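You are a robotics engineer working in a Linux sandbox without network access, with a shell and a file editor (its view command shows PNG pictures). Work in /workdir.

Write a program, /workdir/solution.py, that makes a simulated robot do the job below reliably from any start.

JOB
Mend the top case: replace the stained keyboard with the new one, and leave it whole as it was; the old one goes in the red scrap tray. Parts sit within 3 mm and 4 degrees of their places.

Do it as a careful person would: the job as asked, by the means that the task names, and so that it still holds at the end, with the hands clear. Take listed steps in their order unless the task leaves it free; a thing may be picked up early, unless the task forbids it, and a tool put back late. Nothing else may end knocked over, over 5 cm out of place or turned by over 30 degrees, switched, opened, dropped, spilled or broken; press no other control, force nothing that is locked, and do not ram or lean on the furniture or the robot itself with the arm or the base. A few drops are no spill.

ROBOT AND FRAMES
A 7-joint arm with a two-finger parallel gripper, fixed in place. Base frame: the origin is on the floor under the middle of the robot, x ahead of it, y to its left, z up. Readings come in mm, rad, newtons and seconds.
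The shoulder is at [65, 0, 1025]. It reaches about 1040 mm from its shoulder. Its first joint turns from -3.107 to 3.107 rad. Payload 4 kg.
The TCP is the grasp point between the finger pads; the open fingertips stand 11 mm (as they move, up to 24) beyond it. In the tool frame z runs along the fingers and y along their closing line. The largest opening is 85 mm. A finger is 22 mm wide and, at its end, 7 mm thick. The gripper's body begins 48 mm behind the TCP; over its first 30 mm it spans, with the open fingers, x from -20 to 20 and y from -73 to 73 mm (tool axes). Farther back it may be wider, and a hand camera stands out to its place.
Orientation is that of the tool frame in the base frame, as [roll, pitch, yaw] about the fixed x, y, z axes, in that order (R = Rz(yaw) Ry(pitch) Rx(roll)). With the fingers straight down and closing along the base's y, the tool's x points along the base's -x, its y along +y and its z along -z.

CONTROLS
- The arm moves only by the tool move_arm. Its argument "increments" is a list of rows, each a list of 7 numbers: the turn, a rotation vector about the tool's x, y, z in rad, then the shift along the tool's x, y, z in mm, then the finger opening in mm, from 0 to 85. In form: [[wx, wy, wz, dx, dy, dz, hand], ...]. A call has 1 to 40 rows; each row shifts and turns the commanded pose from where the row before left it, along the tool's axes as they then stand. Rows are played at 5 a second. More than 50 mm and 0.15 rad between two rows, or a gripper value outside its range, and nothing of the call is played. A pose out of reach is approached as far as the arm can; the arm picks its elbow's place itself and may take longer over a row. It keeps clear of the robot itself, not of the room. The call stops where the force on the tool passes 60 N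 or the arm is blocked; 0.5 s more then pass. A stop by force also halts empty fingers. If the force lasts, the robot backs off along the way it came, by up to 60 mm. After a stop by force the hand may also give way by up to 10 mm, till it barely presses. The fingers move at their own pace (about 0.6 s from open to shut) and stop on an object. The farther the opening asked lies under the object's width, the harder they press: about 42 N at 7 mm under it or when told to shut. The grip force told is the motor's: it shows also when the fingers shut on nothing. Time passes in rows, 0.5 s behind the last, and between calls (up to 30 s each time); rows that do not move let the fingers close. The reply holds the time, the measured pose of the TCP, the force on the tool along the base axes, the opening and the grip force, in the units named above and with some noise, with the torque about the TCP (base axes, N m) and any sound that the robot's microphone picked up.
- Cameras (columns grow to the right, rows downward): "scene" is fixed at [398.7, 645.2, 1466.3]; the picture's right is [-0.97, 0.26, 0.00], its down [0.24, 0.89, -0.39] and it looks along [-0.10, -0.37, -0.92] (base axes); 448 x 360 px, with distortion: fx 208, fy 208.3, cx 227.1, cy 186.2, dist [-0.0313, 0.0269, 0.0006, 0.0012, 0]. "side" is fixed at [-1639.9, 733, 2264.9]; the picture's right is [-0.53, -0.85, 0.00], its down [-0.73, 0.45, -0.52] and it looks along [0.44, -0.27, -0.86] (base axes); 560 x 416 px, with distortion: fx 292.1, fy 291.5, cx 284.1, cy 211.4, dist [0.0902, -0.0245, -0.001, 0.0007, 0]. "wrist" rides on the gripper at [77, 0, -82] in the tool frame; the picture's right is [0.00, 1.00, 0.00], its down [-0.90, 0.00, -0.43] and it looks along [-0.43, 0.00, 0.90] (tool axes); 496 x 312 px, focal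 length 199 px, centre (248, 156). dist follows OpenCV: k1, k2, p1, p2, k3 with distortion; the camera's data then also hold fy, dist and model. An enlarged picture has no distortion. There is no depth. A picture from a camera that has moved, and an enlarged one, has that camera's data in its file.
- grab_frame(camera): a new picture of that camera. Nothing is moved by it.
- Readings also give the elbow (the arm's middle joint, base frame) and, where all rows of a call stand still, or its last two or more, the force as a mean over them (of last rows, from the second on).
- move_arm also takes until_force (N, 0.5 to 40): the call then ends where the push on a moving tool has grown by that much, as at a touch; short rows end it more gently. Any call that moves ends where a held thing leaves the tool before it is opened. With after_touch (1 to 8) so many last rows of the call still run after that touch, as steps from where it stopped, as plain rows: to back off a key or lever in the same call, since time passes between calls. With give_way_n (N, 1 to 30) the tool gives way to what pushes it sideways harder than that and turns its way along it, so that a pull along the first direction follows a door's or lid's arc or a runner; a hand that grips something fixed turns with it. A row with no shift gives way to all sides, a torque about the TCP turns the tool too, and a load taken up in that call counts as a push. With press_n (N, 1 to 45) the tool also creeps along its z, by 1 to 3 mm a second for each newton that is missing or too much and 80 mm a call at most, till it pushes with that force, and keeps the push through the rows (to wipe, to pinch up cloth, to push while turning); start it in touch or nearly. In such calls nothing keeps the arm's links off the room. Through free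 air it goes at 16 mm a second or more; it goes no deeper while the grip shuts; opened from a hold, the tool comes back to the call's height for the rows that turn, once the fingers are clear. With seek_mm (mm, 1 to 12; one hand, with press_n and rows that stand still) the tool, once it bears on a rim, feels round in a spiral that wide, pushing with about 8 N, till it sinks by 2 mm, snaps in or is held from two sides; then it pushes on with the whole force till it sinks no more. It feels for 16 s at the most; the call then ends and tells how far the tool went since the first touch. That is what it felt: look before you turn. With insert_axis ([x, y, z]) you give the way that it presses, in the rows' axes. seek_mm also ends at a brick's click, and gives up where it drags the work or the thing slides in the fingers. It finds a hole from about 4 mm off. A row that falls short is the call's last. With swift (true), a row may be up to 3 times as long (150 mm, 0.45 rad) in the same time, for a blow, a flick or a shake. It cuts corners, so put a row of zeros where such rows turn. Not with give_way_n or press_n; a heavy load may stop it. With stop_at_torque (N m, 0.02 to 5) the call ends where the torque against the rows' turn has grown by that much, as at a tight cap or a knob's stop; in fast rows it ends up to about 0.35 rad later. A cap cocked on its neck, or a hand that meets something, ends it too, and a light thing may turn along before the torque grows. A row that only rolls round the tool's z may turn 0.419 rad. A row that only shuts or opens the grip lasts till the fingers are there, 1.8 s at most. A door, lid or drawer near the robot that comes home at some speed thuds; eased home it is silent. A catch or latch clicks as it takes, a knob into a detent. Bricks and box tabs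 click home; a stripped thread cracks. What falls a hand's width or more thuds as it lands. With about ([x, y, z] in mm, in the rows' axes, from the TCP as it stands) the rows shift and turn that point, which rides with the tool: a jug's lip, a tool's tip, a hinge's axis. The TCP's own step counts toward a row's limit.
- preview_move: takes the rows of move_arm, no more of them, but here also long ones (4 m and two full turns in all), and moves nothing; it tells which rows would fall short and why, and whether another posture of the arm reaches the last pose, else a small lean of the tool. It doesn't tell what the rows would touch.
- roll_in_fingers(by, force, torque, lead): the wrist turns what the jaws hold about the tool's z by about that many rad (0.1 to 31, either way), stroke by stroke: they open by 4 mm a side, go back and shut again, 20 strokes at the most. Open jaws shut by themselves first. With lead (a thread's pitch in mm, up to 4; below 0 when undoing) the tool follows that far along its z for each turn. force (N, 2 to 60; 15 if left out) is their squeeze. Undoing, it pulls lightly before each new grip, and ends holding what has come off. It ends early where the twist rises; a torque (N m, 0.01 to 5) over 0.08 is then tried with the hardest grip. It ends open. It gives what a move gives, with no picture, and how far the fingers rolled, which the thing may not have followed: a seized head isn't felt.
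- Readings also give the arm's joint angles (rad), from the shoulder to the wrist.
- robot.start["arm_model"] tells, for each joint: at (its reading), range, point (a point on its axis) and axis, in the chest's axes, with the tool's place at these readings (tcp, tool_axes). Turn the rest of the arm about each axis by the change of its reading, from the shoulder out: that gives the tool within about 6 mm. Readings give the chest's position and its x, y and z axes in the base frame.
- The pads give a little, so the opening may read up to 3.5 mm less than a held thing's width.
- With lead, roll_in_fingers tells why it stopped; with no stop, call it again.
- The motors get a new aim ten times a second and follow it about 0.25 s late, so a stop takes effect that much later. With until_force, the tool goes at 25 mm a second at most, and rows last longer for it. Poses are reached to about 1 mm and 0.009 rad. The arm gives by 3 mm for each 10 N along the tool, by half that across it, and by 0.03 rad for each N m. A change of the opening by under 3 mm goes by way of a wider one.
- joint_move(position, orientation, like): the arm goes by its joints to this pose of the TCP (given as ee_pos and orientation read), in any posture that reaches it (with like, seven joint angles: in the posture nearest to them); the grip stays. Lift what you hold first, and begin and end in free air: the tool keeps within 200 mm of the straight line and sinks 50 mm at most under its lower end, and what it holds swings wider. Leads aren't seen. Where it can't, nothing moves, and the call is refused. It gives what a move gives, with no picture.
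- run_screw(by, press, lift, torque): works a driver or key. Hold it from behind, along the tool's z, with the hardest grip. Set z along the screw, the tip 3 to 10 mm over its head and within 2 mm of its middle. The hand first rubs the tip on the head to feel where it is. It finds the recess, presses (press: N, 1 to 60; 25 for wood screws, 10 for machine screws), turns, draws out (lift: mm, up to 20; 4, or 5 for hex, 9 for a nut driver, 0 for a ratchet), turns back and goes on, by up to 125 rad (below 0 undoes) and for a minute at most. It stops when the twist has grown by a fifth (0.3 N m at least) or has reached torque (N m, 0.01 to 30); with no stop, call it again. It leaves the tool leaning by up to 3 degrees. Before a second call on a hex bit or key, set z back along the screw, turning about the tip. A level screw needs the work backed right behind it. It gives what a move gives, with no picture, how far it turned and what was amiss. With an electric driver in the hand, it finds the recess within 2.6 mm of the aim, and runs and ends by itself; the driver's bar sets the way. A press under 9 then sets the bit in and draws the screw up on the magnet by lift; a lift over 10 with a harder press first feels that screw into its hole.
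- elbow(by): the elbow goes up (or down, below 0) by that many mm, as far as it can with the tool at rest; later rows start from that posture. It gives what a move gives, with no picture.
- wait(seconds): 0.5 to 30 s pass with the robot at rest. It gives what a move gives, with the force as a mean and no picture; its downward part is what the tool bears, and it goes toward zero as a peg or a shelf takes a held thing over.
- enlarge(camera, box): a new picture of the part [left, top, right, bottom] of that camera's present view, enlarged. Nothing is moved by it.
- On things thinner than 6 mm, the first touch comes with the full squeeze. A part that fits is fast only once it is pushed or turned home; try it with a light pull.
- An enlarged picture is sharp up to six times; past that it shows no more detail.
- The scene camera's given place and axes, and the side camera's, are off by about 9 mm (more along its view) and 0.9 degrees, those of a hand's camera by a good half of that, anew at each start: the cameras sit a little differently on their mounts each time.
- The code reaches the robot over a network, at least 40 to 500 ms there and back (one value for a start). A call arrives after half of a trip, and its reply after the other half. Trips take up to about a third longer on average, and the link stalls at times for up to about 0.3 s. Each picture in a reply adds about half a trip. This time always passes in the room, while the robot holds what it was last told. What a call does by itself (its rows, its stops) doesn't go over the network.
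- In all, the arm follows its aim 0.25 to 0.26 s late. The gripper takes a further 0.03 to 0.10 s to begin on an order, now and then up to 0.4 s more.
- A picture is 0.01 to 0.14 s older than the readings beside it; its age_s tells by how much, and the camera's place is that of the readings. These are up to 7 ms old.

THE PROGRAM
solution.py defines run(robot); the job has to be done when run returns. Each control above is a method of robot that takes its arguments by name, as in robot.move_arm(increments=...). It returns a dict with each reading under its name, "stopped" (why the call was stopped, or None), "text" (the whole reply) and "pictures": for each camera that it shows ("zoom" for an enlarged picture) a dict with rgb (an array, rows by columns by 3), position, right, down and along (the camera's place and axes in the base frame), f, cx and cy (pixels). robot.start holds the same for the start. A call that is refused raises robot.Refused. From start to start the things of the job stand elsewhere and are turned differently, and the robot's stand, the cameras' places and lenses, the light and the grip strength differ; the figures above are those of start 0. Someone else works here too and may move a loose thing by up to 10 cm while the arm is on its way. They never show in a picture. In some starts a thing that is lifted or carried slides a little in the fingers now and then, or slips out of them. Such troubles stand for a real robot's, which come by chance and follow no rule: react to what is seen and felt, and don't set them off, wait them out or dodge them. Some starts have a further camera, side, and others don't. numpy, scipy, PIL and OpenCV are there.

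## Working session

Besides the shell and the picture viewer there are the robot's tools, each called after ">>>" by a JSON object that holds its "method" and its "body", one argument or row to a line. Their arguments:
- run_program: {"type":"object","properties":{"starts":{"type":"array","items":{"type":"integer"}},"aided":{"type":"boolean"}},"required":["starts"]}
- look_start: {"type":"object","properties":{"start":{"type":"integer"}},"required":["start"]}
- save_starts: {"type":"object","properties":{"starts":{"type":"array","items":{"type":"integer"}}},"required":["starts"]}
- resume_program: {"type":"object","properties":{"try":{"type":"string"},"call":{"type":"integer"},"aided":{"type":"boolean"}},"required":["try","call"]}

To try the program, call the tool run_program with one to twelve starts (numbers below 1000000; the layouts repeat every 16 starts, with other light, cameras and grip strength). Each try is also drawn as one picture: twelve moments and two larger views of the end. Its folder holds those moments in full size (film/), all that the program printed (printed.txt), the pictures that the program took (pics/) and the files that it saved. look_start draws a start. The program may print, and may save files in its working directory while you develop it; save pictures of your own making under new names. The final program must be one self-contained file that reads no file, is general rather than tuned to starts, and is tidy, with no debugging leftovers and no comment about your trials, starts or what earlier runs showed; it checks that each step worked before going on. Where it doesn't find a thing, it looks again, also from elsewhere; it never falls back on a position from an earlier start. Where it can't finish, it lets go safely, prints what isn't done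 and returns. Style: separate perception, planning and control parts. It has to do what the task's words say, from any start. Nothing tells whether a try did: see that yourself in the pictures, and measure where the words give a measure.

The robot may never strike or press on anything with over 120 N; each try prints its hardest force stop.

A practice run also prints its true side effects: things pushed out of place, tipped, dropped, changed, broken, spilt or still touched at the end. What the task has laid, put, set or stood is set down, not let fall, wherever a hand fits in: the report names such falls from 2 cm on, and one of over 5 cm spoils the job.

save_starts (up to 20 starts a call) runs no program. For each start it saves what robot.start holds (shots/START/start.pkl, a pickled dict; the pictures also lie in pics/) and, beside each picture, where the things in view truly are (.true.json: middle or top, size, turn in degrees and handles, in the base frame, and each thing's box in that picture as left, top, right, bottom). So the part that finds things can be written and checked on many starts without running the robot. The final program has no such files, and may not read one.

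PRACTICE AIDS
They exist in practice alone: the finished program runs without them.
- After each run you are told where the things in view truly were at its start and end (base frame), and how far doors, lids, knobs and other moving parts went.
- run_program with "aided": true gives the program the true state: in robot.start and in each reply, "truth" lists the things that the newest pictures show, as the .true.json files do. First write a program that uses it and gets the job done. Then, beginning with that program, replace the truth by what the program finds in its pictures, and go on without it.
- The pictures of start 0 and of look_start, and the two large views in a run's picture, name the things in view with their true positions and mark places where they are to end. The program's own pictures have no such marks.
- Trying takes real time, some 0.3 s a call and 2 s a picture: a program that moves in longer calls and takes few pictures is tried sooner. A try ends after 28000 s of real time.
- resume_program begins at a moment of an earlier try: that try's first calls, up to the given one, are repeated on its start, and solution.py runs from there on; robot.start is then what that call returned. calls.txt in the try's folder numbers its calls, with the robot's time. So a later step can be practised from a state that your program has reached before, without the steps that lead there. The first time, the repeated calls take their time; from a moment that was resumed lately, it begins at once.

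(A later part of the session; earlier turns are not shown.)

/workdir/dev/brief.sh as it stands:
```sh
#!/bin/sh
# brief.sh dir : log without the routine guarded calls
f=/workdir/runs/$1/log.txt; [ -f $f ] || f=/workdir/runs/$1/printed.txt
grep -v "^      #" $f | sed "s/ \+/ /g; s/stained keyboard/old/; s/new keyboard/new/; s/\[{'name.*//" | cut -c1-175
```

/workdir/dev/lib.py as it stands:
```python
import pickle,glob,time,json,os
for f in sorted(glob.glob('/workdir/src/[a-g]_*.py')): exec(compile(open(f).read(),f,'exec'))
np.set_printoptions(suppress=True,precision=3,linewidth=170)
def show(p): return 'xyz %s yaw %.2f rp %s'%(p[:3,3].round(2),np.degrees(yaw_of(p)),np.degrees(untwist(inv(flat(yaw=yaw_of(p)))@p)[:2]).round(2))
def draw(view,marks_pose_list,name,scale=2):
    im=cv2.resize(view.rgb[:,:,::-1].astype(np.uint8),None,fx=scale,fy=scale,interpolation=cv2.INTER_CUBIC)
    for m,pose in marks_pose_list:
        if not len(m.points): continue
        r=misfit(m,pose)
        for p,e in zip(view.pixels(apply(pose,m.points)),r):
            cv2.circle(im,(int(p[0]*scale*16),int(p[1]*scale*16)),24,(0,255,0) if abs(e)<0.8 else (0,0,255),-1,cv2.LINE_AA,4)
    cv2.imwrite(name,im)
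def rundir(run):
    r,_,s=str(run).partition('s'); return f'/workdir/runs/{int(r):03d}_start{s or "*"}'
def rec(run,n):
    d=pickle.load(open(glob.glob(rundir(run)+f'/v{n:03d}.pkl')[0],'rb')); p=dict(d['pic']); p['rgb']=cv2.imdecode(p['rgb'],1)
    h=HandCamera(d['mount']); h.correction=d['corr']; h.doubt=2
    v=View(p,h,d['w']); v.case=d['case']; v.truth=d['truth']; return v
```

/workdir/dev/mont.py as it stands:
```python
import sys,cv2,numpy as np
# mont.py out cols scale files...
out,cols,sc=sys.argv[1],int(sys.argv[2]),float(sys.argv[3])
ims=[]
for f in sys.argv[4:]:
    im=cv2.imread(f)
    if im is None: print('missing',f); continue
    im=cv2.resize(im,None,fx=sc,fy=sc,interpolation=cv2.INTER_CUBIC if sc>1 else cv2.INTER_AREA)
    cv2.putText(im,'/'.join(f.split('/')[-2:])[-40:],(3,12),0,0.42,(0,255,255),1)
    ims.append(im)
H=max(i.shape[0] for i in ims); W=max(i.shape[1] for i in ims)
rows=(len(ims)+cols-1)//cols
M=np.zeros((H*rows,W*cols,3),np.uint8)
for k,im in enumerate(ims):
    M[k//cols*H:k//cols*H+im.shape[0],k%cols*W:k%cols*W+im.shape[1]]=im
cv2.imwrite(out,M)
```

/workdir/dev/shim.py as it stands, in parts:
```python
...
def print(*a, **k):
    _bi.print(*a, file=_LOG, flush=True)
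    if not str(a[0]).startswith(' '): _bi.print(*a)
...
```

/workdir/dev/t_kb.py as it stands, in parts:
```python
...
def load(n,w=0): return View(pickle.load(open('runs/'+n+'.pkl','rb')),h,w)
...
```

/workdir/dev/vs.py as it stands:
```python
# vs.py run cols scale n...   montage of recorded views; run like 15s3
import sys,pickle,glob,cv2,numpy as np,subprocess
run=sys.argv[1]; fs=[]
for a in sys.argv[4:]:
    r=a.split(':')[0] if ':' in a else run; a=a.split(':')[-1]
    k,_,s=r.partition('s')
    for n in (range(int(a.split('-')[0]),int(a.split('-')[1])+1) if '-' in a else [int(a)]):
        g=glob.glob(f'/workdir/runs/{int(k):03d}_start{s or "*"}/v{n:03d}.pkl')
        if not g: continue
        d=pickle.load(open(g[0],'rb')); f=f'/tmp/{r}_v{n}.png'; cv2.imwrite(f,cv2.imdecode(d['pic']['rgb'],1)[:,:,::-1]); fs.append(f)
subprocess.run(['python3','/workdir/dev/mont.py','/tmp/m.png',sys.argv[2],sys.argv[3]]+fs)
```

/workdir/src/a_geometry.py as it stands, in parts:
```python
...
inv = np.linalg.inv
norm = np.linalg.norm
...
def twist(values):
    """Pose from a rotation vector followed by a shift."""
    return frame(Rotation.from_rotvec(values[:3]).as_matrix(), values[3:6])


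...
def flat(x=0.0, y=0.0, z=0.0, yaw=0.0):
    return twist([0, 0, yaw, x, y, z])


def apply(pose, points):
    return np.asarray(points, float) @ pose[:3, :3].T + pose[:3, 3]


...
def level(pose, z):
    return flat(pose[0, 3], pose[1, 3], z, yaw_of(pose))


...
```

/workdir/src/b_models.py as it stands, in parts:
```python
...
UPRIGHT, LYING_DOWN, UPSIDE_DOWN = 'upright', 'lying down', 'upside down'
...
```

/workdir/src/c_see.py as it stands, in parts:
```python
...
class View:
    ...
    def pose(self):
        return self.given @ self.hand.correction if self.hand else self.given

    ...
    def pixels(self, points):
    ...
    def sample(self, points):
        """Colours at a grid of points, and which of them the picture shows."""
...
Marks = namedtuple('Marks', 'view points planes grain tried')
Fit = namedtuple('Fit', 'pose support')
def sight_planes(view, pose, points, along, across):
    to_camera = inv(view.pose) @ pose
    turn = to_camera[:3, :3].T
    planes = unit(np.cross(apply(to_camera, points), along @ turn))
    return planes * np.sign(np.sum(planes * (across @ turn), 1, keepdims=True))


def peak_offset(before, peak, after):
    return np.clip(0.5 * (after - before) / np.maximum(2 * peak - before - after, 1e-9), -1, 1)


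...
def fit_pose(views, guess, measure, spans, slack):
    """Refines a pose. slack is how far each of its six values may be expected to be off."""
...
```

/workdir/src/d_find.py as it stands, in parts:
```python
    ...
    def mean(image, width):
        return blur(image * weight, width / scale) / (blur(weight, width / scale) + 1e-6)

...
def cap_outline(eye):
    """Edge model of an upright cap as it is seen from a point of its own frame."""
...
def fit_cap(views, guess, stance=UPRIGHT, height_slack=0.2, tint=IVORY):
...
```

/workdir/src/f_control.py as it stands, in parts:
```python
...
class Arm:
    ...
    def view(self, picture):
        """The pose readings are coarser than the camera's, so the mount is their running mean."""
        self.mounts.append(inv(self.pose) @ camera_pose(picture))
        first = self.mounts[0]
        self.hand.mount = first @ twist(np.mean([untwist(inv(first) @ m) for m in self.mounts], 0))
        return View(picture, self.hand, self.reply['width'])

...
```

```bash
cd /workdir && dev/brief.sh 016_start2 | sed -n '5,200p' | cut -c1-150
```

```text
 cal [448.34 505.82 749.6 ] y-44.96 rp[0. 0.] sup 0.84 corr [-1.15 3.07 -0.59] [-2.47 2.39 4.45] | true-est xy [0.7 0.2] yaw -0.0 tilt 0 z [758.0, 770
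 v20 cap near right cap True 1.00 [164.26 -44.82 15.9 ] y90.00 rp[0. 0.] | true-est xy [1.1 1. ] yaw -0.0 tilt 0 z [760.0, 771.0]
PUT near right cap [ 150. -190. -4.5] y90.00 rp[0. 0.]
 v22 identify 0.90 upright [ 150.12 -189.44 -6.44] y0.00 rp[0. 0.] | true-est xy [0.3 0.3] yaw -0.0 tilt 0 z [740.0, 751.0]
 v23 identify 0.66 upright [ 149.79 -189.09 -4.32] y0.00 rp[0. 0.] | true-est xy [ 0.3 -0.2] yaw -0.0 tilt 0 z [740.0, 751.0]
 located near right cap upright [ 149.79 -189.09 -4.32] y0.00 rp[0. 0.] | true-est xy [ 0.3 -0.2] yaw -0.0 tilt 0 z [740.0, 751.0]
 v24 cap near right cap False 0.33 [ 149.79 -189.09 -4.32] y90.00 rp[0. 0.] | true-est xy [ 0.3 -0.2] yaw -0.0 tilt 0 z [740.0, 751.0]
 take FAILED near right cap
 v26 identify 1.00 upright [ 149.76 -188.74 -4.07] y-0.00 rp[0. 0.] | true-est xy [ 0.1 -0.4] yaw -0.0 tilt 0 z [740.0, 751.0]
 v27 identify 0.82 upright [ 149.77 -188.77 -3.57] y0.00 rp[0. 0.] | true-est xy [ 0.1 -0.4] yaw -0.0 tilt 0 z [740.0, 751.0]
 located near right cap upright [ 149.77 -188.77 -3.57] y0.00 rp[0. 0.] | true-est xy [ 0.1 -0.4] yaw -0.0 tilt 0 z [740.0, 751.0]
 v28 cap near right cap False 0.33 [ 149.77 -188.77 -3.57] y90.00 rp[0. 0.] | true-est xy [ 0.1 -0.4] yaw -0.0 tilt 0 z [740.0, 751.0]
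 take FAILED near right cap
 v30 identify 1.00 upright [ 149.74 -188.97 -3.76] y0.00 rp[0. 0.] | true-est xy [ 0.2 -0.3] yaw -0.0 tilt 0 z [740.0, 751.0]
 v31 identify 0.89 upright [ 149.78 -188.98 -3.87] y0.00 rp[0. 0.] | true-est xy [ 0.2 -0.3] yaw -0.0 tilt 0 z [740.0, 751.0]
 located near right cap upright [ 149.78 -188.98 -3.87] y0.00 rp[0. 0.] | true-est xy [ 0.2 -0.3] yaw -0.0 tilt 0 z [740.0, 751.0]
 v32 cap near right cap False 0.25 [ 149.78 -188.98 -3.87] y90.00 rp[0. 0.] | true-est xy [ 0.2 -0.3] yaw -0.0 tilt 0 z [740.0, 751.0]
 take FAILED near right cap
 v34 identify 1.00 upright [ 149.74 -188.91 -3.59] y0.00 rp[0. 0.] | true-est xy [ 0.2 -0.3] yaw -0.0 tilt 0 z [740.0, 751.0]
 v35 identify 0.80 upright [ 149.72 -188.92 -4.06] y0.00 rp[0. 0.] | true-est xy [ 0.2 -0.3] yaw -0.0 tilt 0 z [740.0, 751.0]
 located near right cap upright [ 149.72 -188.92 -4.06] y0.00 rp[0. 0.] | true-est xy [ 0.2 -0.3] yaw -0.0 tilt 0 z [740.0, 751.0]
 v36 cap near right cap False 0.25 [ 149.72 -188.92 -4.06] y90.00 rp[0. 0.] | true-est xy [ 0.2 -0.3] yaw -0.0 tilt 0 z [740.0, 751.0]
 take FAILED near right cap
 v38 identify 1.00 upright [ 149.62 -188.92 -3.59] y0.00 rp[0. 0.] | true-est xy [ 0.3 -0.4] yaw -0.0 tilt 0 z [740.0, 751.0]
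 v39 identify 0.84 upright [ 149.65 -188.93 -3.79] y0.00 rp[0. 0.] | true-est xy [ 0.3 -0.4] yaw -0.0 tilt 0 z [740.0, 751.0]
 located near right cap upright [ 149.65 -188.93 -3.79] y0.00 rp[0. 0.] | true-est xy [ 0.3 -0.4] yaw -0.0 tilt 0 z [740.0, 751.0]
 v40 cap near right cap False 0.21 [ 149.65 -188.93 -3.79] y90.00 rp[0. 0.] | true-est xy [ 0.3 -0.4] yaw -0.0 tilt 0 z [740.0, 751.0]
 take FAILED near right cap
 v42 identify 1.00 upright [ 150.07 -188.76 -3.82] y-0.00 rp[0. 0.] | true-est xy [-0.1 -0.2] yaw -0.0 tilt 0 z [740.0, 751.0]
 v43 identify 0.82 upright [ 150. -188.76 -3.77] y-0.00 rp[0. 0.] | true-est xy [-0.1 -0.3] yaw -0.0 tilt 0 z [740.0, 751.0]
 located near right cap upright [ 150. -188.76 -3.77] y-0.00 rp[0. 0.] | true-est xy [-0.1 -0.3] yaw -0.0 tilt 0 z [740.0, 751.0]
 v44 cap near right cap False 0.33 [ 150. -188.76 -3.77] y90.00 rp[0. 0.] | true-est xy [-0.1 -0.3] yaw -0.0 tilt 0 z [740.0, 751.0]
 take FAILED near right cap
 v46 identify 1.00 upright [ 149.95 -188.78 -3.69] y-0.00 rp[0. 0.] | true-est xy [-0. -0.3] yaw -0.0 tilt 0 z [740.0, 751.0]
 v47 identify 0.82 upright [ 149.91 -188.79 -3.46] y0.00 rp[0. 0.] | true-est xy [-0. -0.3] yaw -0.0 tilt 0 z [740.0, 751.0]
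 located near right cap upright [ 149.91 -188.79 -3.46] y0.00 rp[0. 0.] | true-est xy [-0. -0.3] yaw -0.0 tilt 0 z [740.0, 751.0]
 v48 cap near right cap True 0.38 [ 149.87 -188.92 -3.46] y90.00 rp[0. 0.] | true-est xy [ 0.1 -0.2] yaw -0.0 tilt 0 z [740.0, 751.0]
 v49 cap near right cap True 1.00 [107.94 -82.83 8.5 ] y90.00 rp[0. 0.] | true-est xy [0.8 1.1] yaw -0.0 tilt 0 z [753.0, 764.0]
 v50 cap far right cap True 0.96 [164.11 43.42 15.9 ] y90.00 rp[0. 0.] | true-est xy [0.9 0.4] yaw -0.0 tilt 0 z [760.0, 771.0]
PUT far right cap [100. -10. 15.4] y90.00 rp[0. 0.]
 v52 identify 0.50 upright [101.65 -11.38 2.86] y0.00 rp[0. 0.] | true-est xy [0.8 3.1] yaw -0.0 tilt 0 z [760.0, 771.0]
 v53 identify 0.54 lying down [-10.59 -23.26 15.1 ] y0.28 rp[0. 0.] | true-est xy [ 88.6 -67.8] yaw -0.3 tilt 0 z [760.0, 771.0]
 v54 identify 0.35 lying down [180.34 90.22 7.46] y61.10 rp[0. 0.] | true-est xy [-126.7 -13.2] yaw 28.9 tilt 0 z [760.0, 771.0]
 v55 identify 0.27 lying down [ 10.76 -35.27 9.36] y95.22 rp[0. 0.] | true-est xy [ 82. -44.3] yaw -5.3 tilt 0 z [760.0, 771.0]
 v56 identify 0.35 lying down [ 11.57 -10.64 4.12] y113.20 rp[0. 0.] | true-est xy [ 64. -61.1] yaw -23.2 tilt 0 z [760.0, 771.0]
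 v58 identify 0.50 upright [ 96.44 -14.15 -2.95] y-0.00 rp[0. 0.] | true-est xy [6.4 1.3] yaw -0.0 tilt 0 z [760.0, 771.0]
 v59 identify 0.31 lying down [ 10.48 -35.37 10.3 ] y118.92 rp[0. 0.] | true-est xy [ 82.2 -44.4] yaw -29.0 tilt 0 z [760.0, 771.0]
 v60 identify 0.35 lying down [12.65 -9.25 4.38] y28.64 rp[0. 0.] | true-est xy [ 62.2 -61.3] yaw -28.7 tilt 0 z [760.0, 771.0]
 v61 identify 0.38 lying down [ -4.48 -33.72 7.17] y109.40 rp[0. 0.] | true-est xy [ 91.7 -56.1] yaw -19.4 tilt 0 z [760.0, 771.0]
 v62 identify 0.42 lying down [ 2.32 -20.08 5.02] y107.60 rp[0. 0.] | true-est xy [ 77.2 -61. ] yaw -17.6 tilt 0 z [760.0, 771.0]
 v64 identify 0.88 upright [99.65 -7.79 13.41] y-0.00 rp[0. 0.] | true-est xy [-0.4 -0.9] yaw -0.0 tilt 0 z [760.0, 771.0]
 v65 identify 0.85 upright [99.74 -9.06 15.88] y0.00 rp[0. 0.] | true-est xy [0.5 0.1] yaw -0.0 tilt 0 z [760.0, 771.0]
 located far right cap upright [99.74 -9.06 15.88] y0.00 rp[0. 0.] | true-est xy [0.5 0.1] yaw -0.0 tilt 0 z [760.0, 771.0]
 v66 cap far right cap True 0.88 [99.6 -9.25 15.88] y90.00 rp[0. 0.] | true-est xy [0.7 0.1] yaw -0.0 tilt 0 z [760.0, 771.0]
 v67 cap far right cap True 1.00 [146.38 -81.82 8.5 ] y90.00 rp[0. 0.] | true-est xy [0.9 0.5] yaw -0.0 tilt 0 z [753.0, 764.0]
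 v68 cap far left cap False 0.62 [-164. 44. 17.5] y90.00 rp[0. 0.] | true-est xy [0.6 0.2] yaw -0.0 tilt 0 z [762.0, 773.0]
PUT far left cap [ -30. -135. 8.5] y90.00 rp[0. 0.]
 v70 identify 0.73 lying down [ -24. -100.87 -7.37] y90.17 rp[0. 0.] | true-est xy [-28.1 -19.4] yaw -0.2 tilt 0 z [753.0, 764.0]
 v71 identify 0.48 lying down [ -22.88 -101.16 -13.34] y-90.96 rp[0. 0.] | true-est xy [-28.7 -18.4] yaw 0.9 tilt 0 z [753.0, 764.0]
 v72 identify 0.55 upright [ -28.68 -137.16 -1.38] y0.00 rp[0. 0.] | true-est xy [0.9 3. ] yaw -0.0 tilt 0 z [753.0, 764.0]
 v73 identify 0.66 upright [ -30.28 -135.34 8.82] y0.00 rp[0. 0.] | true-est xy [0.7 0.5] yaw -0.0 tilt 0 z [753.0, 764.0]
 located far left cap upright [ -30.28 -135.34 8.82] y0.00 rp[0. 0.] | true-est xy [0.7 0.5] yaw -0.0 tilt 0 z [753.0, 764.0]
 v74 cap far left cap True 0.67 [ -30.29 -135.16 8.82] y90.00 rp[0. 0.] | true-est xy [0.6 0.4] yaw -0.0 tilt 0 z [753.0, 764.0]
 v75 cap far left cap True 0.92 [-146.26 -82.69 8.5 ] y90.00 rp[0. 0.] | true-est xy [0.6 0.3] yaw -0.0 tilt 0 z [753.0, 764.0]
 v76 cap near left cap False 0.29 [-164. -44. 17.5] y90.00 rp[0. 0.] | true-est xy [0.8 0.4] yaw -0.0 tilt 0 z [762.0, 773.0]
 v77 cap near left cap True 0.96 [-108.47 -83.19 8.5 ] y90.00 rp[0. 0.] | true-est xy [1.2 0.4] yaw -0.0 tilt 0 z [753.0, 764.0]
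 v78 cap near left cap True 0.88 [-108.63 -82.98 8.5 ] y90.00 rp[0. 0.] | true-est xy [1.2 0.1] yaw -0.0 tilt 0 z [753.0, 764.0]
 v80 identify 0.42 lying down [ -25.61 -101.12 3.52] y89.08 rp[0. 0.] | true-est xy [-23.8 43.6] yaw 0.9 tilt 0 z [753.0, 764.0]
 v81 identify 1.00 upright [-73.1 -87.82 10.04] y0.00 rp[0. 0.] | true-est xy [0.4 0.7] yaw -0.0 tilt 0 z [753.0, 764.0]
 v82 identify 1.00 upright [-73.1 -87.82 9.02] y-0.00 rp[0. 0.] | true-est xy [0.4 0.7] yaw -0.0 tilt 0 z [753.0, 764.0]
 located near left cap upright [-73.1 -87.82 9.02] y-0.00 rp[0. 0.] | true-est xy [0.4 0.7] yaw -0.0 tilt 0 z [753.0, 764.0]
TIP
 v83 cap near left cap True 1.00 [-72.01 -87.17 9.02] y180.00 rp[0. 0.] | true-est xy [-0.8 1. ] yaw -0.0 tilt 0 z [753.0, 764.0]
 v85 identify 0.50 lying down [ -22.14 -102.36 -10.09] y90.60 rp[0. 0.] | true-est xy [-20.3 45. ] yaw -0.6 tilt 90 z [751.0, 767.0]
 v86 identify 1.00 lying down [-68.8 -85.86 14.01] y0.45 rp[0. 0.] | true-est xy [1. 0.3] yaw -0.5 tilt 90 z [751.0, 767.0]
 v87 identify 0.74 lying down [-68.74 -85.79 10.41] y0.32 rp[0. 0.] | true-est xy [0.9 0.3] yaw -0.4 tilt 90 z [751.0, 767.0]
 located near left cap lying down [-68.74 -85.79 10.41] y0.32 rp[0. 0.] | true-est xy [0.9 0.3] yaw -0.4 tilt 90 z [751.0, 767.0]
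 v88 cap near left cap True 0.83 [-69.18 -85.54 10.41] y-179.49 rp[0. 0.] | true-est xy [ 1.1 -0.2] yaw -0.5 tilt 90 z [751.0, 767.0]
 v90 identify 0.42 lying down [ -25.8 -100.93 3.23] y89.12 rp[0. 0.] | true-est xy [-17.8 39.4] yaw 23.8 tilt 180 z [753.0, 764.0]
 v91 identify 0.62 lying down [ 12.09 -19.69 12.66] y0.45 rp[0. 0.] | true-est xy [-102. 8.7] yaw 22.5 tilt 180 z [753.0, 764.0]
 v92 identify 0.42 lying down [ 11.53 -19.7 12.67] y-179.42 rp[0. 0.] | true-est xy [-101.6 8.3] yaw 22.4 tilt 180 z [753.0, 764.0]
 v93 identify 0.46 lying down [-34.68 -86.48 10.45] y90.16 rp[0. 0.] | true-est xy [-21.7 22.9] yaw 22.8 tilt 180 z [753.0, 764.0]
 v94 identify 0.31 lying down [-185.55 -142.95 6.91] y147.73 rp[0. 0.] | true-est xy [71. 15.2] yaw 32.2 tilt 0 z [753.0, 764.0]
 v95 identify 0.42 lying down [ -7.11 -15.16 9.89] y12.80 rp[0. 0.] | true-est xy [-91.6 -8.1] yaw 10.2 tilt 180 z [753.0, 764.0]
 v97 identify 0.58 lying down [ -23.82 -101.29 -2.26] y90.62 rp[0. 0.] | true-est xy [-18.9 41. ] yaw 22.3 tilt 180 z [753.0, 764.0]
 v98 identify 0.44 lying down [ -25.27 -102.71 -1.49] y179.57 rp[0. 0.] | true-est xy [-16.9 41. ] yaw 23.4 tilt 180 z [753.0, 764.0]
 v99 identify 0.58 lying down [ 12.25 -20.2 14.1 ] y-0.37 rp[0. 0.] | true-est xy [-101.7 9.1] yaw 23.3 tilt 180 z [753.0, 764.0]
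 v100 identify 0.48 lying down [ 11.32 -20.48 14.69] y179.30 rp[0. 0.] | true-est xy [-100.9 8.7] yaw 23.7 tilt 180 z [753.0, 764.0]
 v101 identify 0.31 lying down [-37.77 -80. 10.44] y89.12 rp[0. 0.] | true-est xy [-24.1 16.1] yaw 23.8 tilt 180 z [753.0, 764.0]
 v102 identify 0.35 lying down [ -9.27 -14.9 10.01] y-40.10 rp[0. 0.] | true-est xy [-90.3 -9.8] yaw -26.9 tilt 180 z [753.0, 764.0]
 v103 identify 0.27 lying down [-191.45 -144.77 6.98] y65.52 rp[0. 0.] | true-est xy [76.4 12.3] yaw 24.4 tilt 0 z [753.0, 764.0]
 v105 identify 0.38 lying down [ 3.51 -28.82 9.59] y97.67 rp[0. 0.] | true-est xy [ 36.5 -110.9] yaw -7.7 tilt 0 z [753.0, 764.0]
 v106 identify 0.31 lying down [-39.16 94.77 7.3 ] y107.21 rp[0. 0.] | true-est xy [ -20.6 -228.5] yaw -17.2 tilt 0 z [753.0, 764.0]
 v107 identify 0.27 lying down [-14.45 -10.26 6.2 ] y-6.74 rp[0. 0.] | true-est xy [ 36.1 -136.8] yaw 6.7 tilt 0 z [753.0, 764.0]
 v108 identify 0.27 lying down [-185.56 89.27 4.76] y117.04 rp[0. 0.] | true-est xy [ 86.9 -328.1] yaw -27.1 tilt 0 z [753.0, 764.0]
 v109 identify 0.35 lying down [-69.97 97.36 1.39] y90.04 rp[0. 0.] | true-est xy [ -0.6 -252.1] yaw -0.1 tilt 0 z [753.0, 764.0]
 v111 identify 0.35 lying down [ 89.94 -169.92 4.29] y83.13 rp[0. 0.] 
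 v112 identify 0.27 lying down [ 112.36 -171.45 8.76] y91.84 rp[0. 0.] 
 v113 identify 0.27 lying down [-118.32 -170.35 6.29] y84.13 rp[0. 0.] 
 v114 identify 0.38 lying down [ -66.29 -170.47 7.21] y87.10 rp[0. 0.] 
 v115 identify 0.42 lying down [ -51.78 -170.9 9.47] y90.46 rp[0. 0.] 
 v117 identify 0.42 lying down [-12.46 -19.76 13.12] y0.64 rp[0. 0.] | true-est xy [-84.6 -8.6] yaw 22.3 tilt 180 z [753.0, 764.0]
 v118 identify 0.35 lying down [ 179.11 -153.35 8.72] y114.39 rp[0. 0.] | true-est xy [28.3 74.3] yaw -24.4 tilt 0 z [753.0, 764.0]
 v119 identify 0.42 lying down [-2.78 -9.16 3.23] y-174.34 rp[0. 0.] | true-est xy [-98.9 -9.3] yaw 17.3 tilt 180 z [753.0, 764.0]
 v120 identify 0.38 lying down [ -9.23 -86.66 8.42] y91.53 rp[0. 0.] | true-est xy [-39.6 41. ] yaw 21.4 tilt 180 z [753.0, 764.0]
 v121 identify 0.46 lying down [ -6.34 -33. 6.63] y67.20 rp[0. 0.] | true-est xy [-79.5 5.1] yaw -44.2 tilt 180 z [753.0, 764.0]
 v123 identify 0.31 lying down [-190.22 -160.32 12.13] y-46.32 rp[0. 0.] | true-est xy [86.5 24.2] yaw -43.7 tilt 0 z [753.0, 764.0]
 v124 identify 0.35 lying down [-135.02 -156.39 11.7 ] y11.17 rp[0. 0.] | true-est xy [44.7 60.4] yaw -11.2 tilt 0 z [753.0, 764.0]
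 v125 identify 0.31 lying down [-154.46 -156.66 10.32] y15.85 rp[0. 0.] | true-est xy [58.6 46.9] yaw -15.9 tilt 0 z [753.0, 764.0]
 v126 identify 0.23 lying down [-179.88 -155.93 12.16] y2.56 rp[0. 0.] | true-est xy [76.1 28.4] yaw -2.6 tilt 0 z [753.0, 764.0]
 v127 identify 0.23 lying down [-167.69 -156.7 8.79] y2.98 rp[0. 0.] | true-est xy [68. 37.6] yaw -3.0 tilt 0 z [753.0, 764.0]
 v129 identify 0.38 lying down [ 14.14 -33.65 12.93] y117.91 rp[0. 0.] | true-est xy [-93.6 20. ] yaw -4.9 tilt 180 z [753.0, 764.0]
 v130 identify 0.31 lying down [10.92 -7.83 8.94] y41.44 rp[0. 0.] | true-est xy [-109.5 -0.6] yaw -18.5 tilt 180 z [753.0, 764.0]
 v131 identify 0.38 lying down [ -2.72 -33.51 6.17] y-15.26 rp[0. 0.] | true-est xy [-81.7 8. ] yaw 38.2 tilt 180 z [753.0, 764.0]
 v132 identify 0.35 lying down [184.37 90.83 6.11] y130.64 rp[0. 0.] | true-est xy [-302. 52.2] yaw -17.7 tilt 180 z [753.0, 764.0]
 v133 identify 0.54 lying down [ 3.52 -20.82 5.82] y-60.03 rp[0. 0.] | true-est xy [-95.1 3.4] yaw -7.0 tilt 180 z [753.0, 764.0]
 v135 identify 0.46 lying down [ 73.9 215.22 12.99] y-7.49 rp[0. 0.] 
 v136 identify 0.35 lying down [ 79.69 109.46 7.44] y95.99 rp[0. 0.] 
 v137 identify 0.31 lying down [ 95.89 110.85 8.38] y94.30 rp[0. 0.] 
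 v138 identify 0.35 lying down [118.73 110.15 4.14] y92.61 rp[0. 0.] 
 v139 identify 0.35 lying down [ 31.13 111.06 10.37] y92.27 rp[0. 0.] 
 v141 identify 0.27 lying down [-206.29 12.6 7.03] y8.95 rp[0. 0.] | true-est xy [ 29.7 -168.5] yaw 14.0 tilt 180 z [753.0, 764.0]
 v142 identify 0.35 lying down [-188.01 101.47 2.21] y53.42 rp[0. 0.] | true-est xy [ -46. -218.5] yaw -30.5 tilt 180 z [753.0, 764.0]
 v143 identify 0.38 lying down [-146.12 95.34 12.17] y-0.33 rp[0. 0.] | true-est xy [ -71.3 -184.5] yaw 23.3 tilt 180 z [753.0, 764.0]
 v144 identify 0.31 lying down [-174.74 97.34 4.36] y-2.23 rp[0. 0.] | true-est xy [ -52.5 -206.2] yaw 25.2 tilt 180 z [753.0, 764.0]
 v145 identify 0.38 lying down [-161.4 96.21 8.34] y84.28 rp[0. 0.] | true-est xy [ -61.1 -195.9] yaw 28.7 tilt 180 z [753.0, 764.0]
 v147 identify 0.31 lying down [204.97 -96.01 2.86] y59.84 rp[0. 0.] | true-est xy [-30.5 52. ] yaw 30.1 tilt 0 z [753.0, 764.0]
 v148 identify 0.31 lying down [ 188.99 -161.69 5.39] y143.52 rp[0. 0.] | true-est xy [27.2 87.1] yaw 36.4 tilt 0 z [753.0, 764.0]
 v149 identify 0.19 lying down [ 180.74 -161.09 8.2 ] y36.28 rp[0. 0.] | true-est xy [32.6 80.9] yaw -36.3 tilt 0 z [753.0, 764.0]
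 v150 identify 0.29 upright [ 146.85 -157.03 7.28] y-0.00 rp[0. 0.] | true-est xy [53.7 54.1] yaw -0.0 tilt 0 z [753.0, 764.0]
 v151 identify 0.35 lying down [201.29 -38.67 4.95] y42.53 rp[0. 0.] | true-est xy [-68.4 8.8] yaw -42.6 tilt 0 z [753.0, 764.0]
 v153 identify 0.42 lying down [197.09 95.95 -0.35] y52.62 rp[0. 0.] | true-est xy [-160.6 -89.4] yaw 37.3 tilt 0 z [753.0, 764.0]
 v154 identify 0.35 lying down [206.6 80.58 4.27] y9.03 rp[0. 0.] | true-est xy [-156.5 -71.8] yaw -9.1 tilt 0 z [753.0, 764.0]
 v155 identify 0.27 lying down [187.09 100.04 8.36] y1.07 rp[0. 0.] | true-est xy [-156.4 -99.4] yaw -1.1 tilt 0 z [753.0, 764.0]
 v156 identify 0.42 lying down [165.81 98.44 0.42] y81.89 rp[0. 0.] | true-est xy [-140.2 -113.3] yaw 8.1 tilt 0 z [753.0, 764.0]
 v157 identify 0.38 lying down [155.85 96.72 7.14] y76.07 rp[0. 0.] | true-est xy [-132. -119.1] yaw 13.9 tilt 0 z [753.0, 764.0]
UNFINISHED the near left cap was not found
END clock 525.3 calls 395 views 157 cpu 134
```

```bash
cd /workdir && python3 dev/vs.py 16s2 3 1 89 96 52 58 64 65 72 73 86 87 28 76 && echo ok
```

```text
ok
```

View /tmp/m.png

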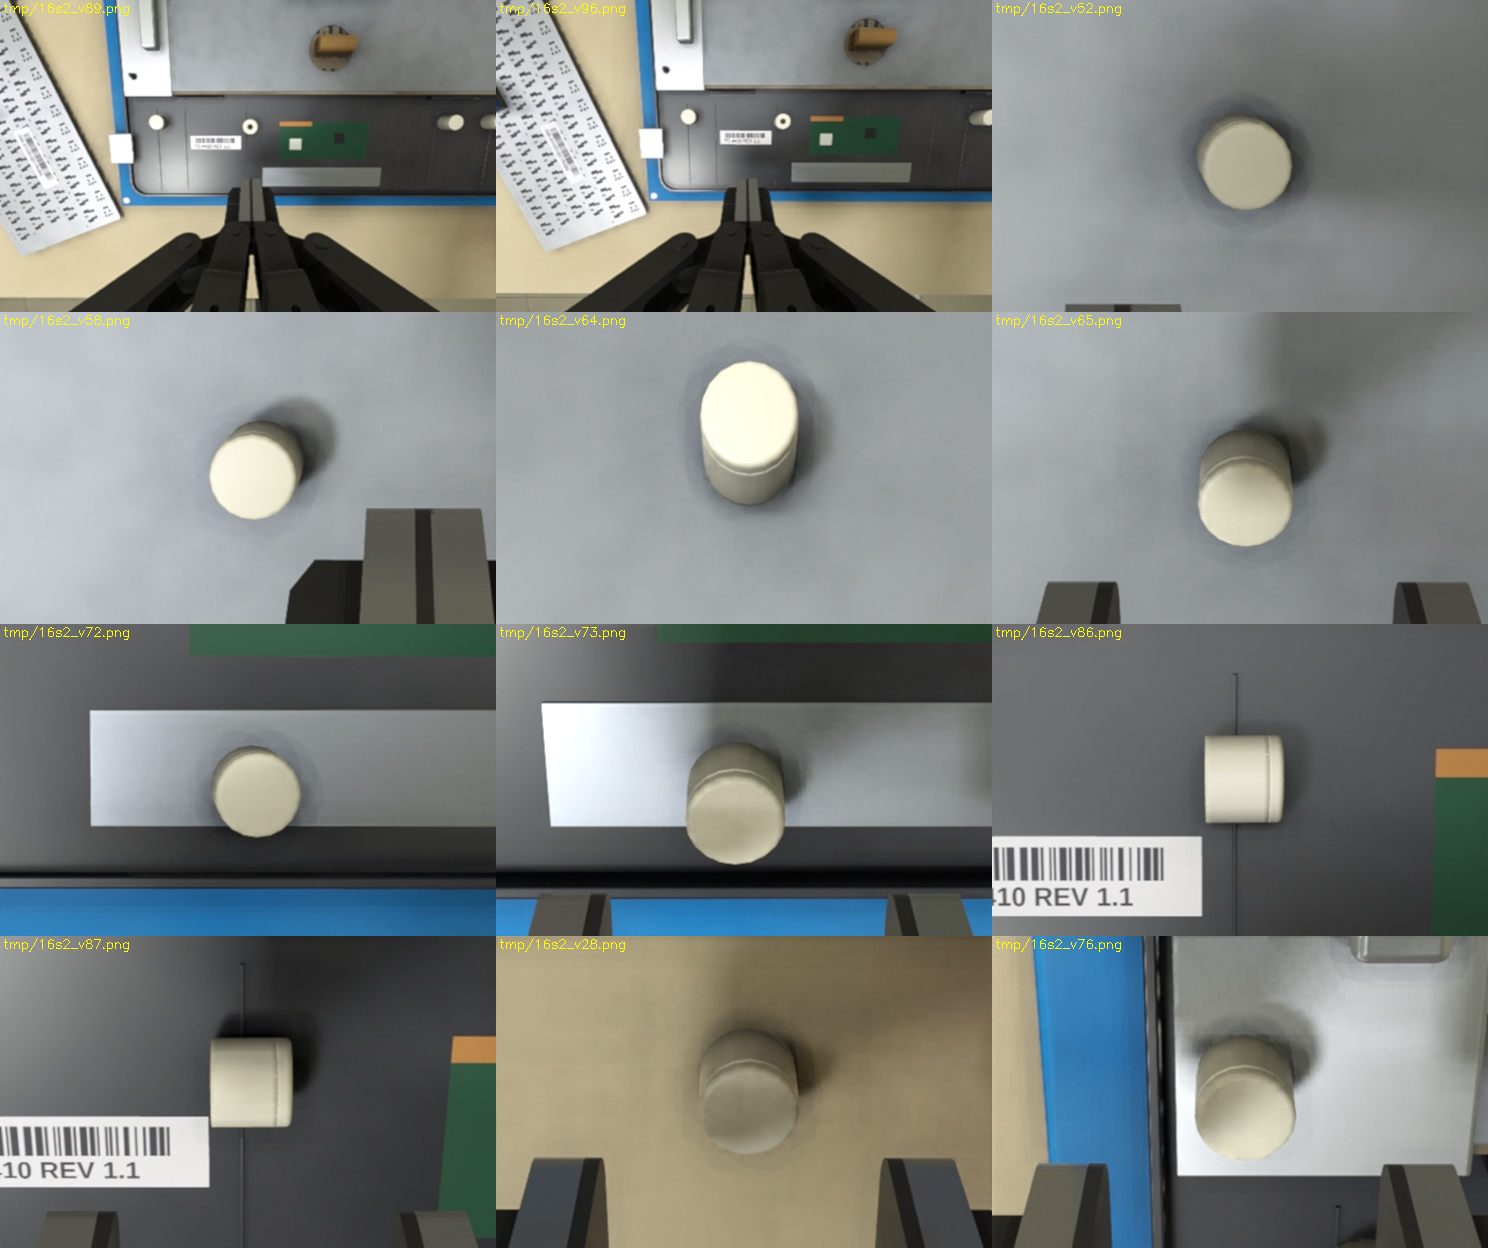

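```bash
cd /workdir && cat > dev/capset.py <<'E'
# builds a list of enlarged views with a true cap near the middle
exec(open('/workdir/dev/lib.py').read())
items=[]
for d in sorted(glob.glob('/workdir/runs/01[5-9]_start*')+glob.glob('/workdir/runs/0[2-9]*_start*')):
    r=os.path.basename(d); run=f'{int(r[:3])}s{r.split("start")[1]}'
    for f in sorted(glob.glob(d+'/v*.pkl')):
        n=int(os.path.basename(f)[1:4])
        try: v=rec(run,n)
        except Exception as e: continue
        if v.focal[0]<600 or v.case is None or n<19 or not v.truth: continue
        best=None
        for t in v.truth:
            if t['name']!='retaining cap' or 'centre' not in t: continue
            p=np.array(t['centre'],float); px=v.pixels(p)
            e=norm(px-[248,156])
            if e<130 and (best is None or e<best[0]): best=(e,t)
        items.append((run,n,best and best[1]))
pickle.dump(items,open('/tmp/capset.pkl','wb'))
print(len(items),sum(i[2] is not None for i in items)); print([i for i in items if i[2]][0])
from collections import Counter
print(Counter((i[0],i[2] and round(i[2]['tilt']/90)) for i in items))
E
python3 dev/capset.py
```

```text
346 228
('15s0', 20, {'name': 'retaining cap', 'centre': [498.0, 323.0, 766.0], 'size': [12.0, 12.0, 11.0], 'yaw': -45.0, 'tilt': 0, 'foot_top_z': [760.0, 771.0]})
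Counter({('16s2', None): 71, ('16s2', 0): 41, ('16s3', 1): 38, ('16s3', None): 33, ('16s3', 0): 27, ('17s10', 0): 12, ('17s5', 0): 12, ('17s6', 0): 12, ('17s7', 0): 12, ('17s8', 0): 12, ('17s9', 0): 12, ('15s0', 0): 8, ('15s1', 0): 8, ('15s2', 0): 8, ('15s3', 0): 8, ('15s4', 0): 8, ('15s5', 0): 7, ('16s2', 1): 3, ('15s5', None): 2, ('17s8', None): 2, ('15s0', None): 1, ('15s1', None): 1, ('15s2', None): 1, ('15s3', None): 1, ('15s4', None): 1, ('17s10', None): 1, ('17s5', None): 1, ('17s6', None): 1, ('17s7', None): 1, ('17s9', None): 1})
```

```bash
cd /workdir && cat > dev/t_cap.py <<'E'
exec(open('/workdir/dev/lib.py').read())
import sys
items=pickle.load(open('/tmp/capset.pkl','rb'))
def cap_marks(view,pose,edge,span,mode):
    grain = view.grain(apply(pose, edge[:, 0]))
    middle, half, outward = edge[:, 0], edge[:, 1], edge[:, 2]
    pixel = np.median(grain)
    step = max(pixel / 3, span / 60)
    across = np.arange(-np.ceil(span / step) - 5, np.ceil(span / step) + 6) * step
    along = np.linspace(-0.9, 0.9, 9)
    grid = (middle[:, None, None] + along[:, None, None] * half[:, None, None] + across[:, None] * outward[:, None, None])
    colours, shown = view.sample(apply(pose, grid)); shown = shown.all(1)
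    lw,cw,sig,outer=mode
    prof=100*np.log(np.maximum(np.mean(colours,1),0)+20)
    slope = ndimage.gaussian_filter1d(prof, sig, axis=1, order=1, mode='nearest')*3
    lum=slope.mean(2); ch=slope-lum[...,None]
    slope=np.hypot(lw*lum,cw*norm(ch,axis=2))
    inner = slope[:, 1:-1]
    peaks = (inner >= slope[:, :-2]) & (inner > slope[:, 2:]) & (np.abs(across[1:-1]) <= span)
    strength = np.where(peaks & shown[:, :-2] & shown[:, 2:], inner, 0)
    least = np.maximum(strength.max(1) * outer, 2.0)
    clear = strength >= least[:, None]
    in_view = shown[:, np.abs(across) <= min(span, 3 * pixel)].all(1)
    rows = np.flatnonzero(clear.any(1) & in_view)
    at = clear[rows].argmax(1) + 1
    shift = across[at] + step * peak_offset(*(slope[rows, at + i] for i in (-1, 0, 1)))
    seen = middle[rows] + shift[:, None] * outward[rows]
    return Marks(view, middle[rows], sight_planes(view, pose, seen, half[rows], outward[rows]), grain[rows], in_view.sum())
def fit2(views, guess, stance, hs, mode, spans=(4,2,0.8)):
    lying = stance == LYING_DOWN
    body = twist([0, np.pi / 2 * lying, 0, 0, 0, 0])
    def measure(view, pose, span):
        edge = cap_outline(apply(inv(pose @ body), view.pose[:3, 3]))
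        return cap_marks(view, pose, edge @ body[:3, :3].T, span, mode)
    slack = np.array([1e-3, 1e-3, 0.5 if lying else 1e-3, 5, 5, hs])
    fit = fit_pose(views, guess, measure, spans, slack)
    return Fit(level(fit.pose, fit.pose[2, 3]), fit.support)
if __name__=='__main__':
    rng=np.random.default_rng(0)
    pos=[(rec(r,n),r,n,t) for r,n,t in items if t and t['tilt']<20]
    for name,f in [('ivory',lambda v,g:fit_cap([v],g)),('none',lambda v,g:fit_cap([v],g,tint=None))]+[(str(m),(lambda m:lambda v,g:fit2([v],g,UPRIGHT,0.2,m))(m)) for m in [(1,1,1.5,1),(1,4,1.5,1),(0.3,4,1.5,1),(0,4,1.5,1),(0,4,3,1),(0.5,4,2.5,1)]]:
        rng=np.random.default_rng(0); S=[];Er=[]
        for v,r,n,t in pos:
            c=np.array(t['centre'],float); c[2]=np.mean(t['foot_top_z'])
            g=flat(*(c+np.r_[rng.uniform(-2,2,2),0])); fit=f(v,g); S.append(fit.support); Er.append(norm(fit.pose[:2,3]-c[:2]))
        S=np.array(S);Er=np.array(Er)
        print(name,'sup pct',np.percentile(S,[0,5,15,30,50]).round(2),'err pct',np.percentile(Er,[50,90,97,100]).round(2),[(pos[i][1],pos[i][2]) for i in np.argsort(S)[:5]])
E
time python3 dev/t_cap.py
```

```text
ivory sup pct [0.   0.29 0.62 0.8  0.92] err pct [0.73 1.31 4.67 5.36] [('16s2', 24), ('15s4', 23), ('17s8', 30), ('15s0', 23), ('16s3', 64)]
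none sup pct [0.15 0.29 0.46 0.67 0.75] err pct [0.79 1.38 2.93 5.94] [('16s3', 38), ('16s2', 36), ('16s3', 24), ('16s2', 28), ('16s2', 74)]
(1, 1, 1.5, 1) sup pct [0.25 0.83 0.88 0.92 0.96] err pct [0.71 1.15 1.43 4.58] [('17s8', 30), ('15s3', 23), ('15s2', 23), ('16s2', 28), ('16s3', 64)]
(1, 4, 1.5, 1) sup pct [0.85 0.92 0.92 0.96 1.  ] err pct [0.68 1.08 1.37 1.54] [('16s2', 22), ('15s5', 21), ('15s5', 66), ('16s2', 23), ('16s2', 44)]
(0.3, 4, 1.5, 1) sup pct [0.42 0.71 0.75 0.79 0.88] err pct [0.73 1.11 1.38 1.54] [('16s3', 72), ('15s2', 20), ('16s3', 30), ('15s0', 21), ('16s3', 65)]
(0, 4, 1.5, 1) sup pct [0.23 0.64 0.71 0.75 0.83] err pct [0.72 1.13 1.38 1.55] [('16s3', 72), ('16s2', 81), ('15s2', 20), ('16s3', 70), ('16s2', 83)]
(0, 4, 3, 1) sup pct [0.27 0.67 0.71 0.75 0.83] err pct [0.71 1.13 1.38 1.55] [('16s3', 72), ('16s2', 81), ('16s3', 70), ('16s2', 83), ('16s3', 30)]
(0.5, 4, 2.5, 1) sup pct [0.71 0.84 0.92 0.96 1.  ] err pct [0.68 1.07 1.36 1.54] [('16s2', 36), ('16s2', 32), ('16s2', 28), ('16s2', 24), ('16s2', 40)]
real	1m37.420s
user	1m31.491s
sys	0m6.002s
```

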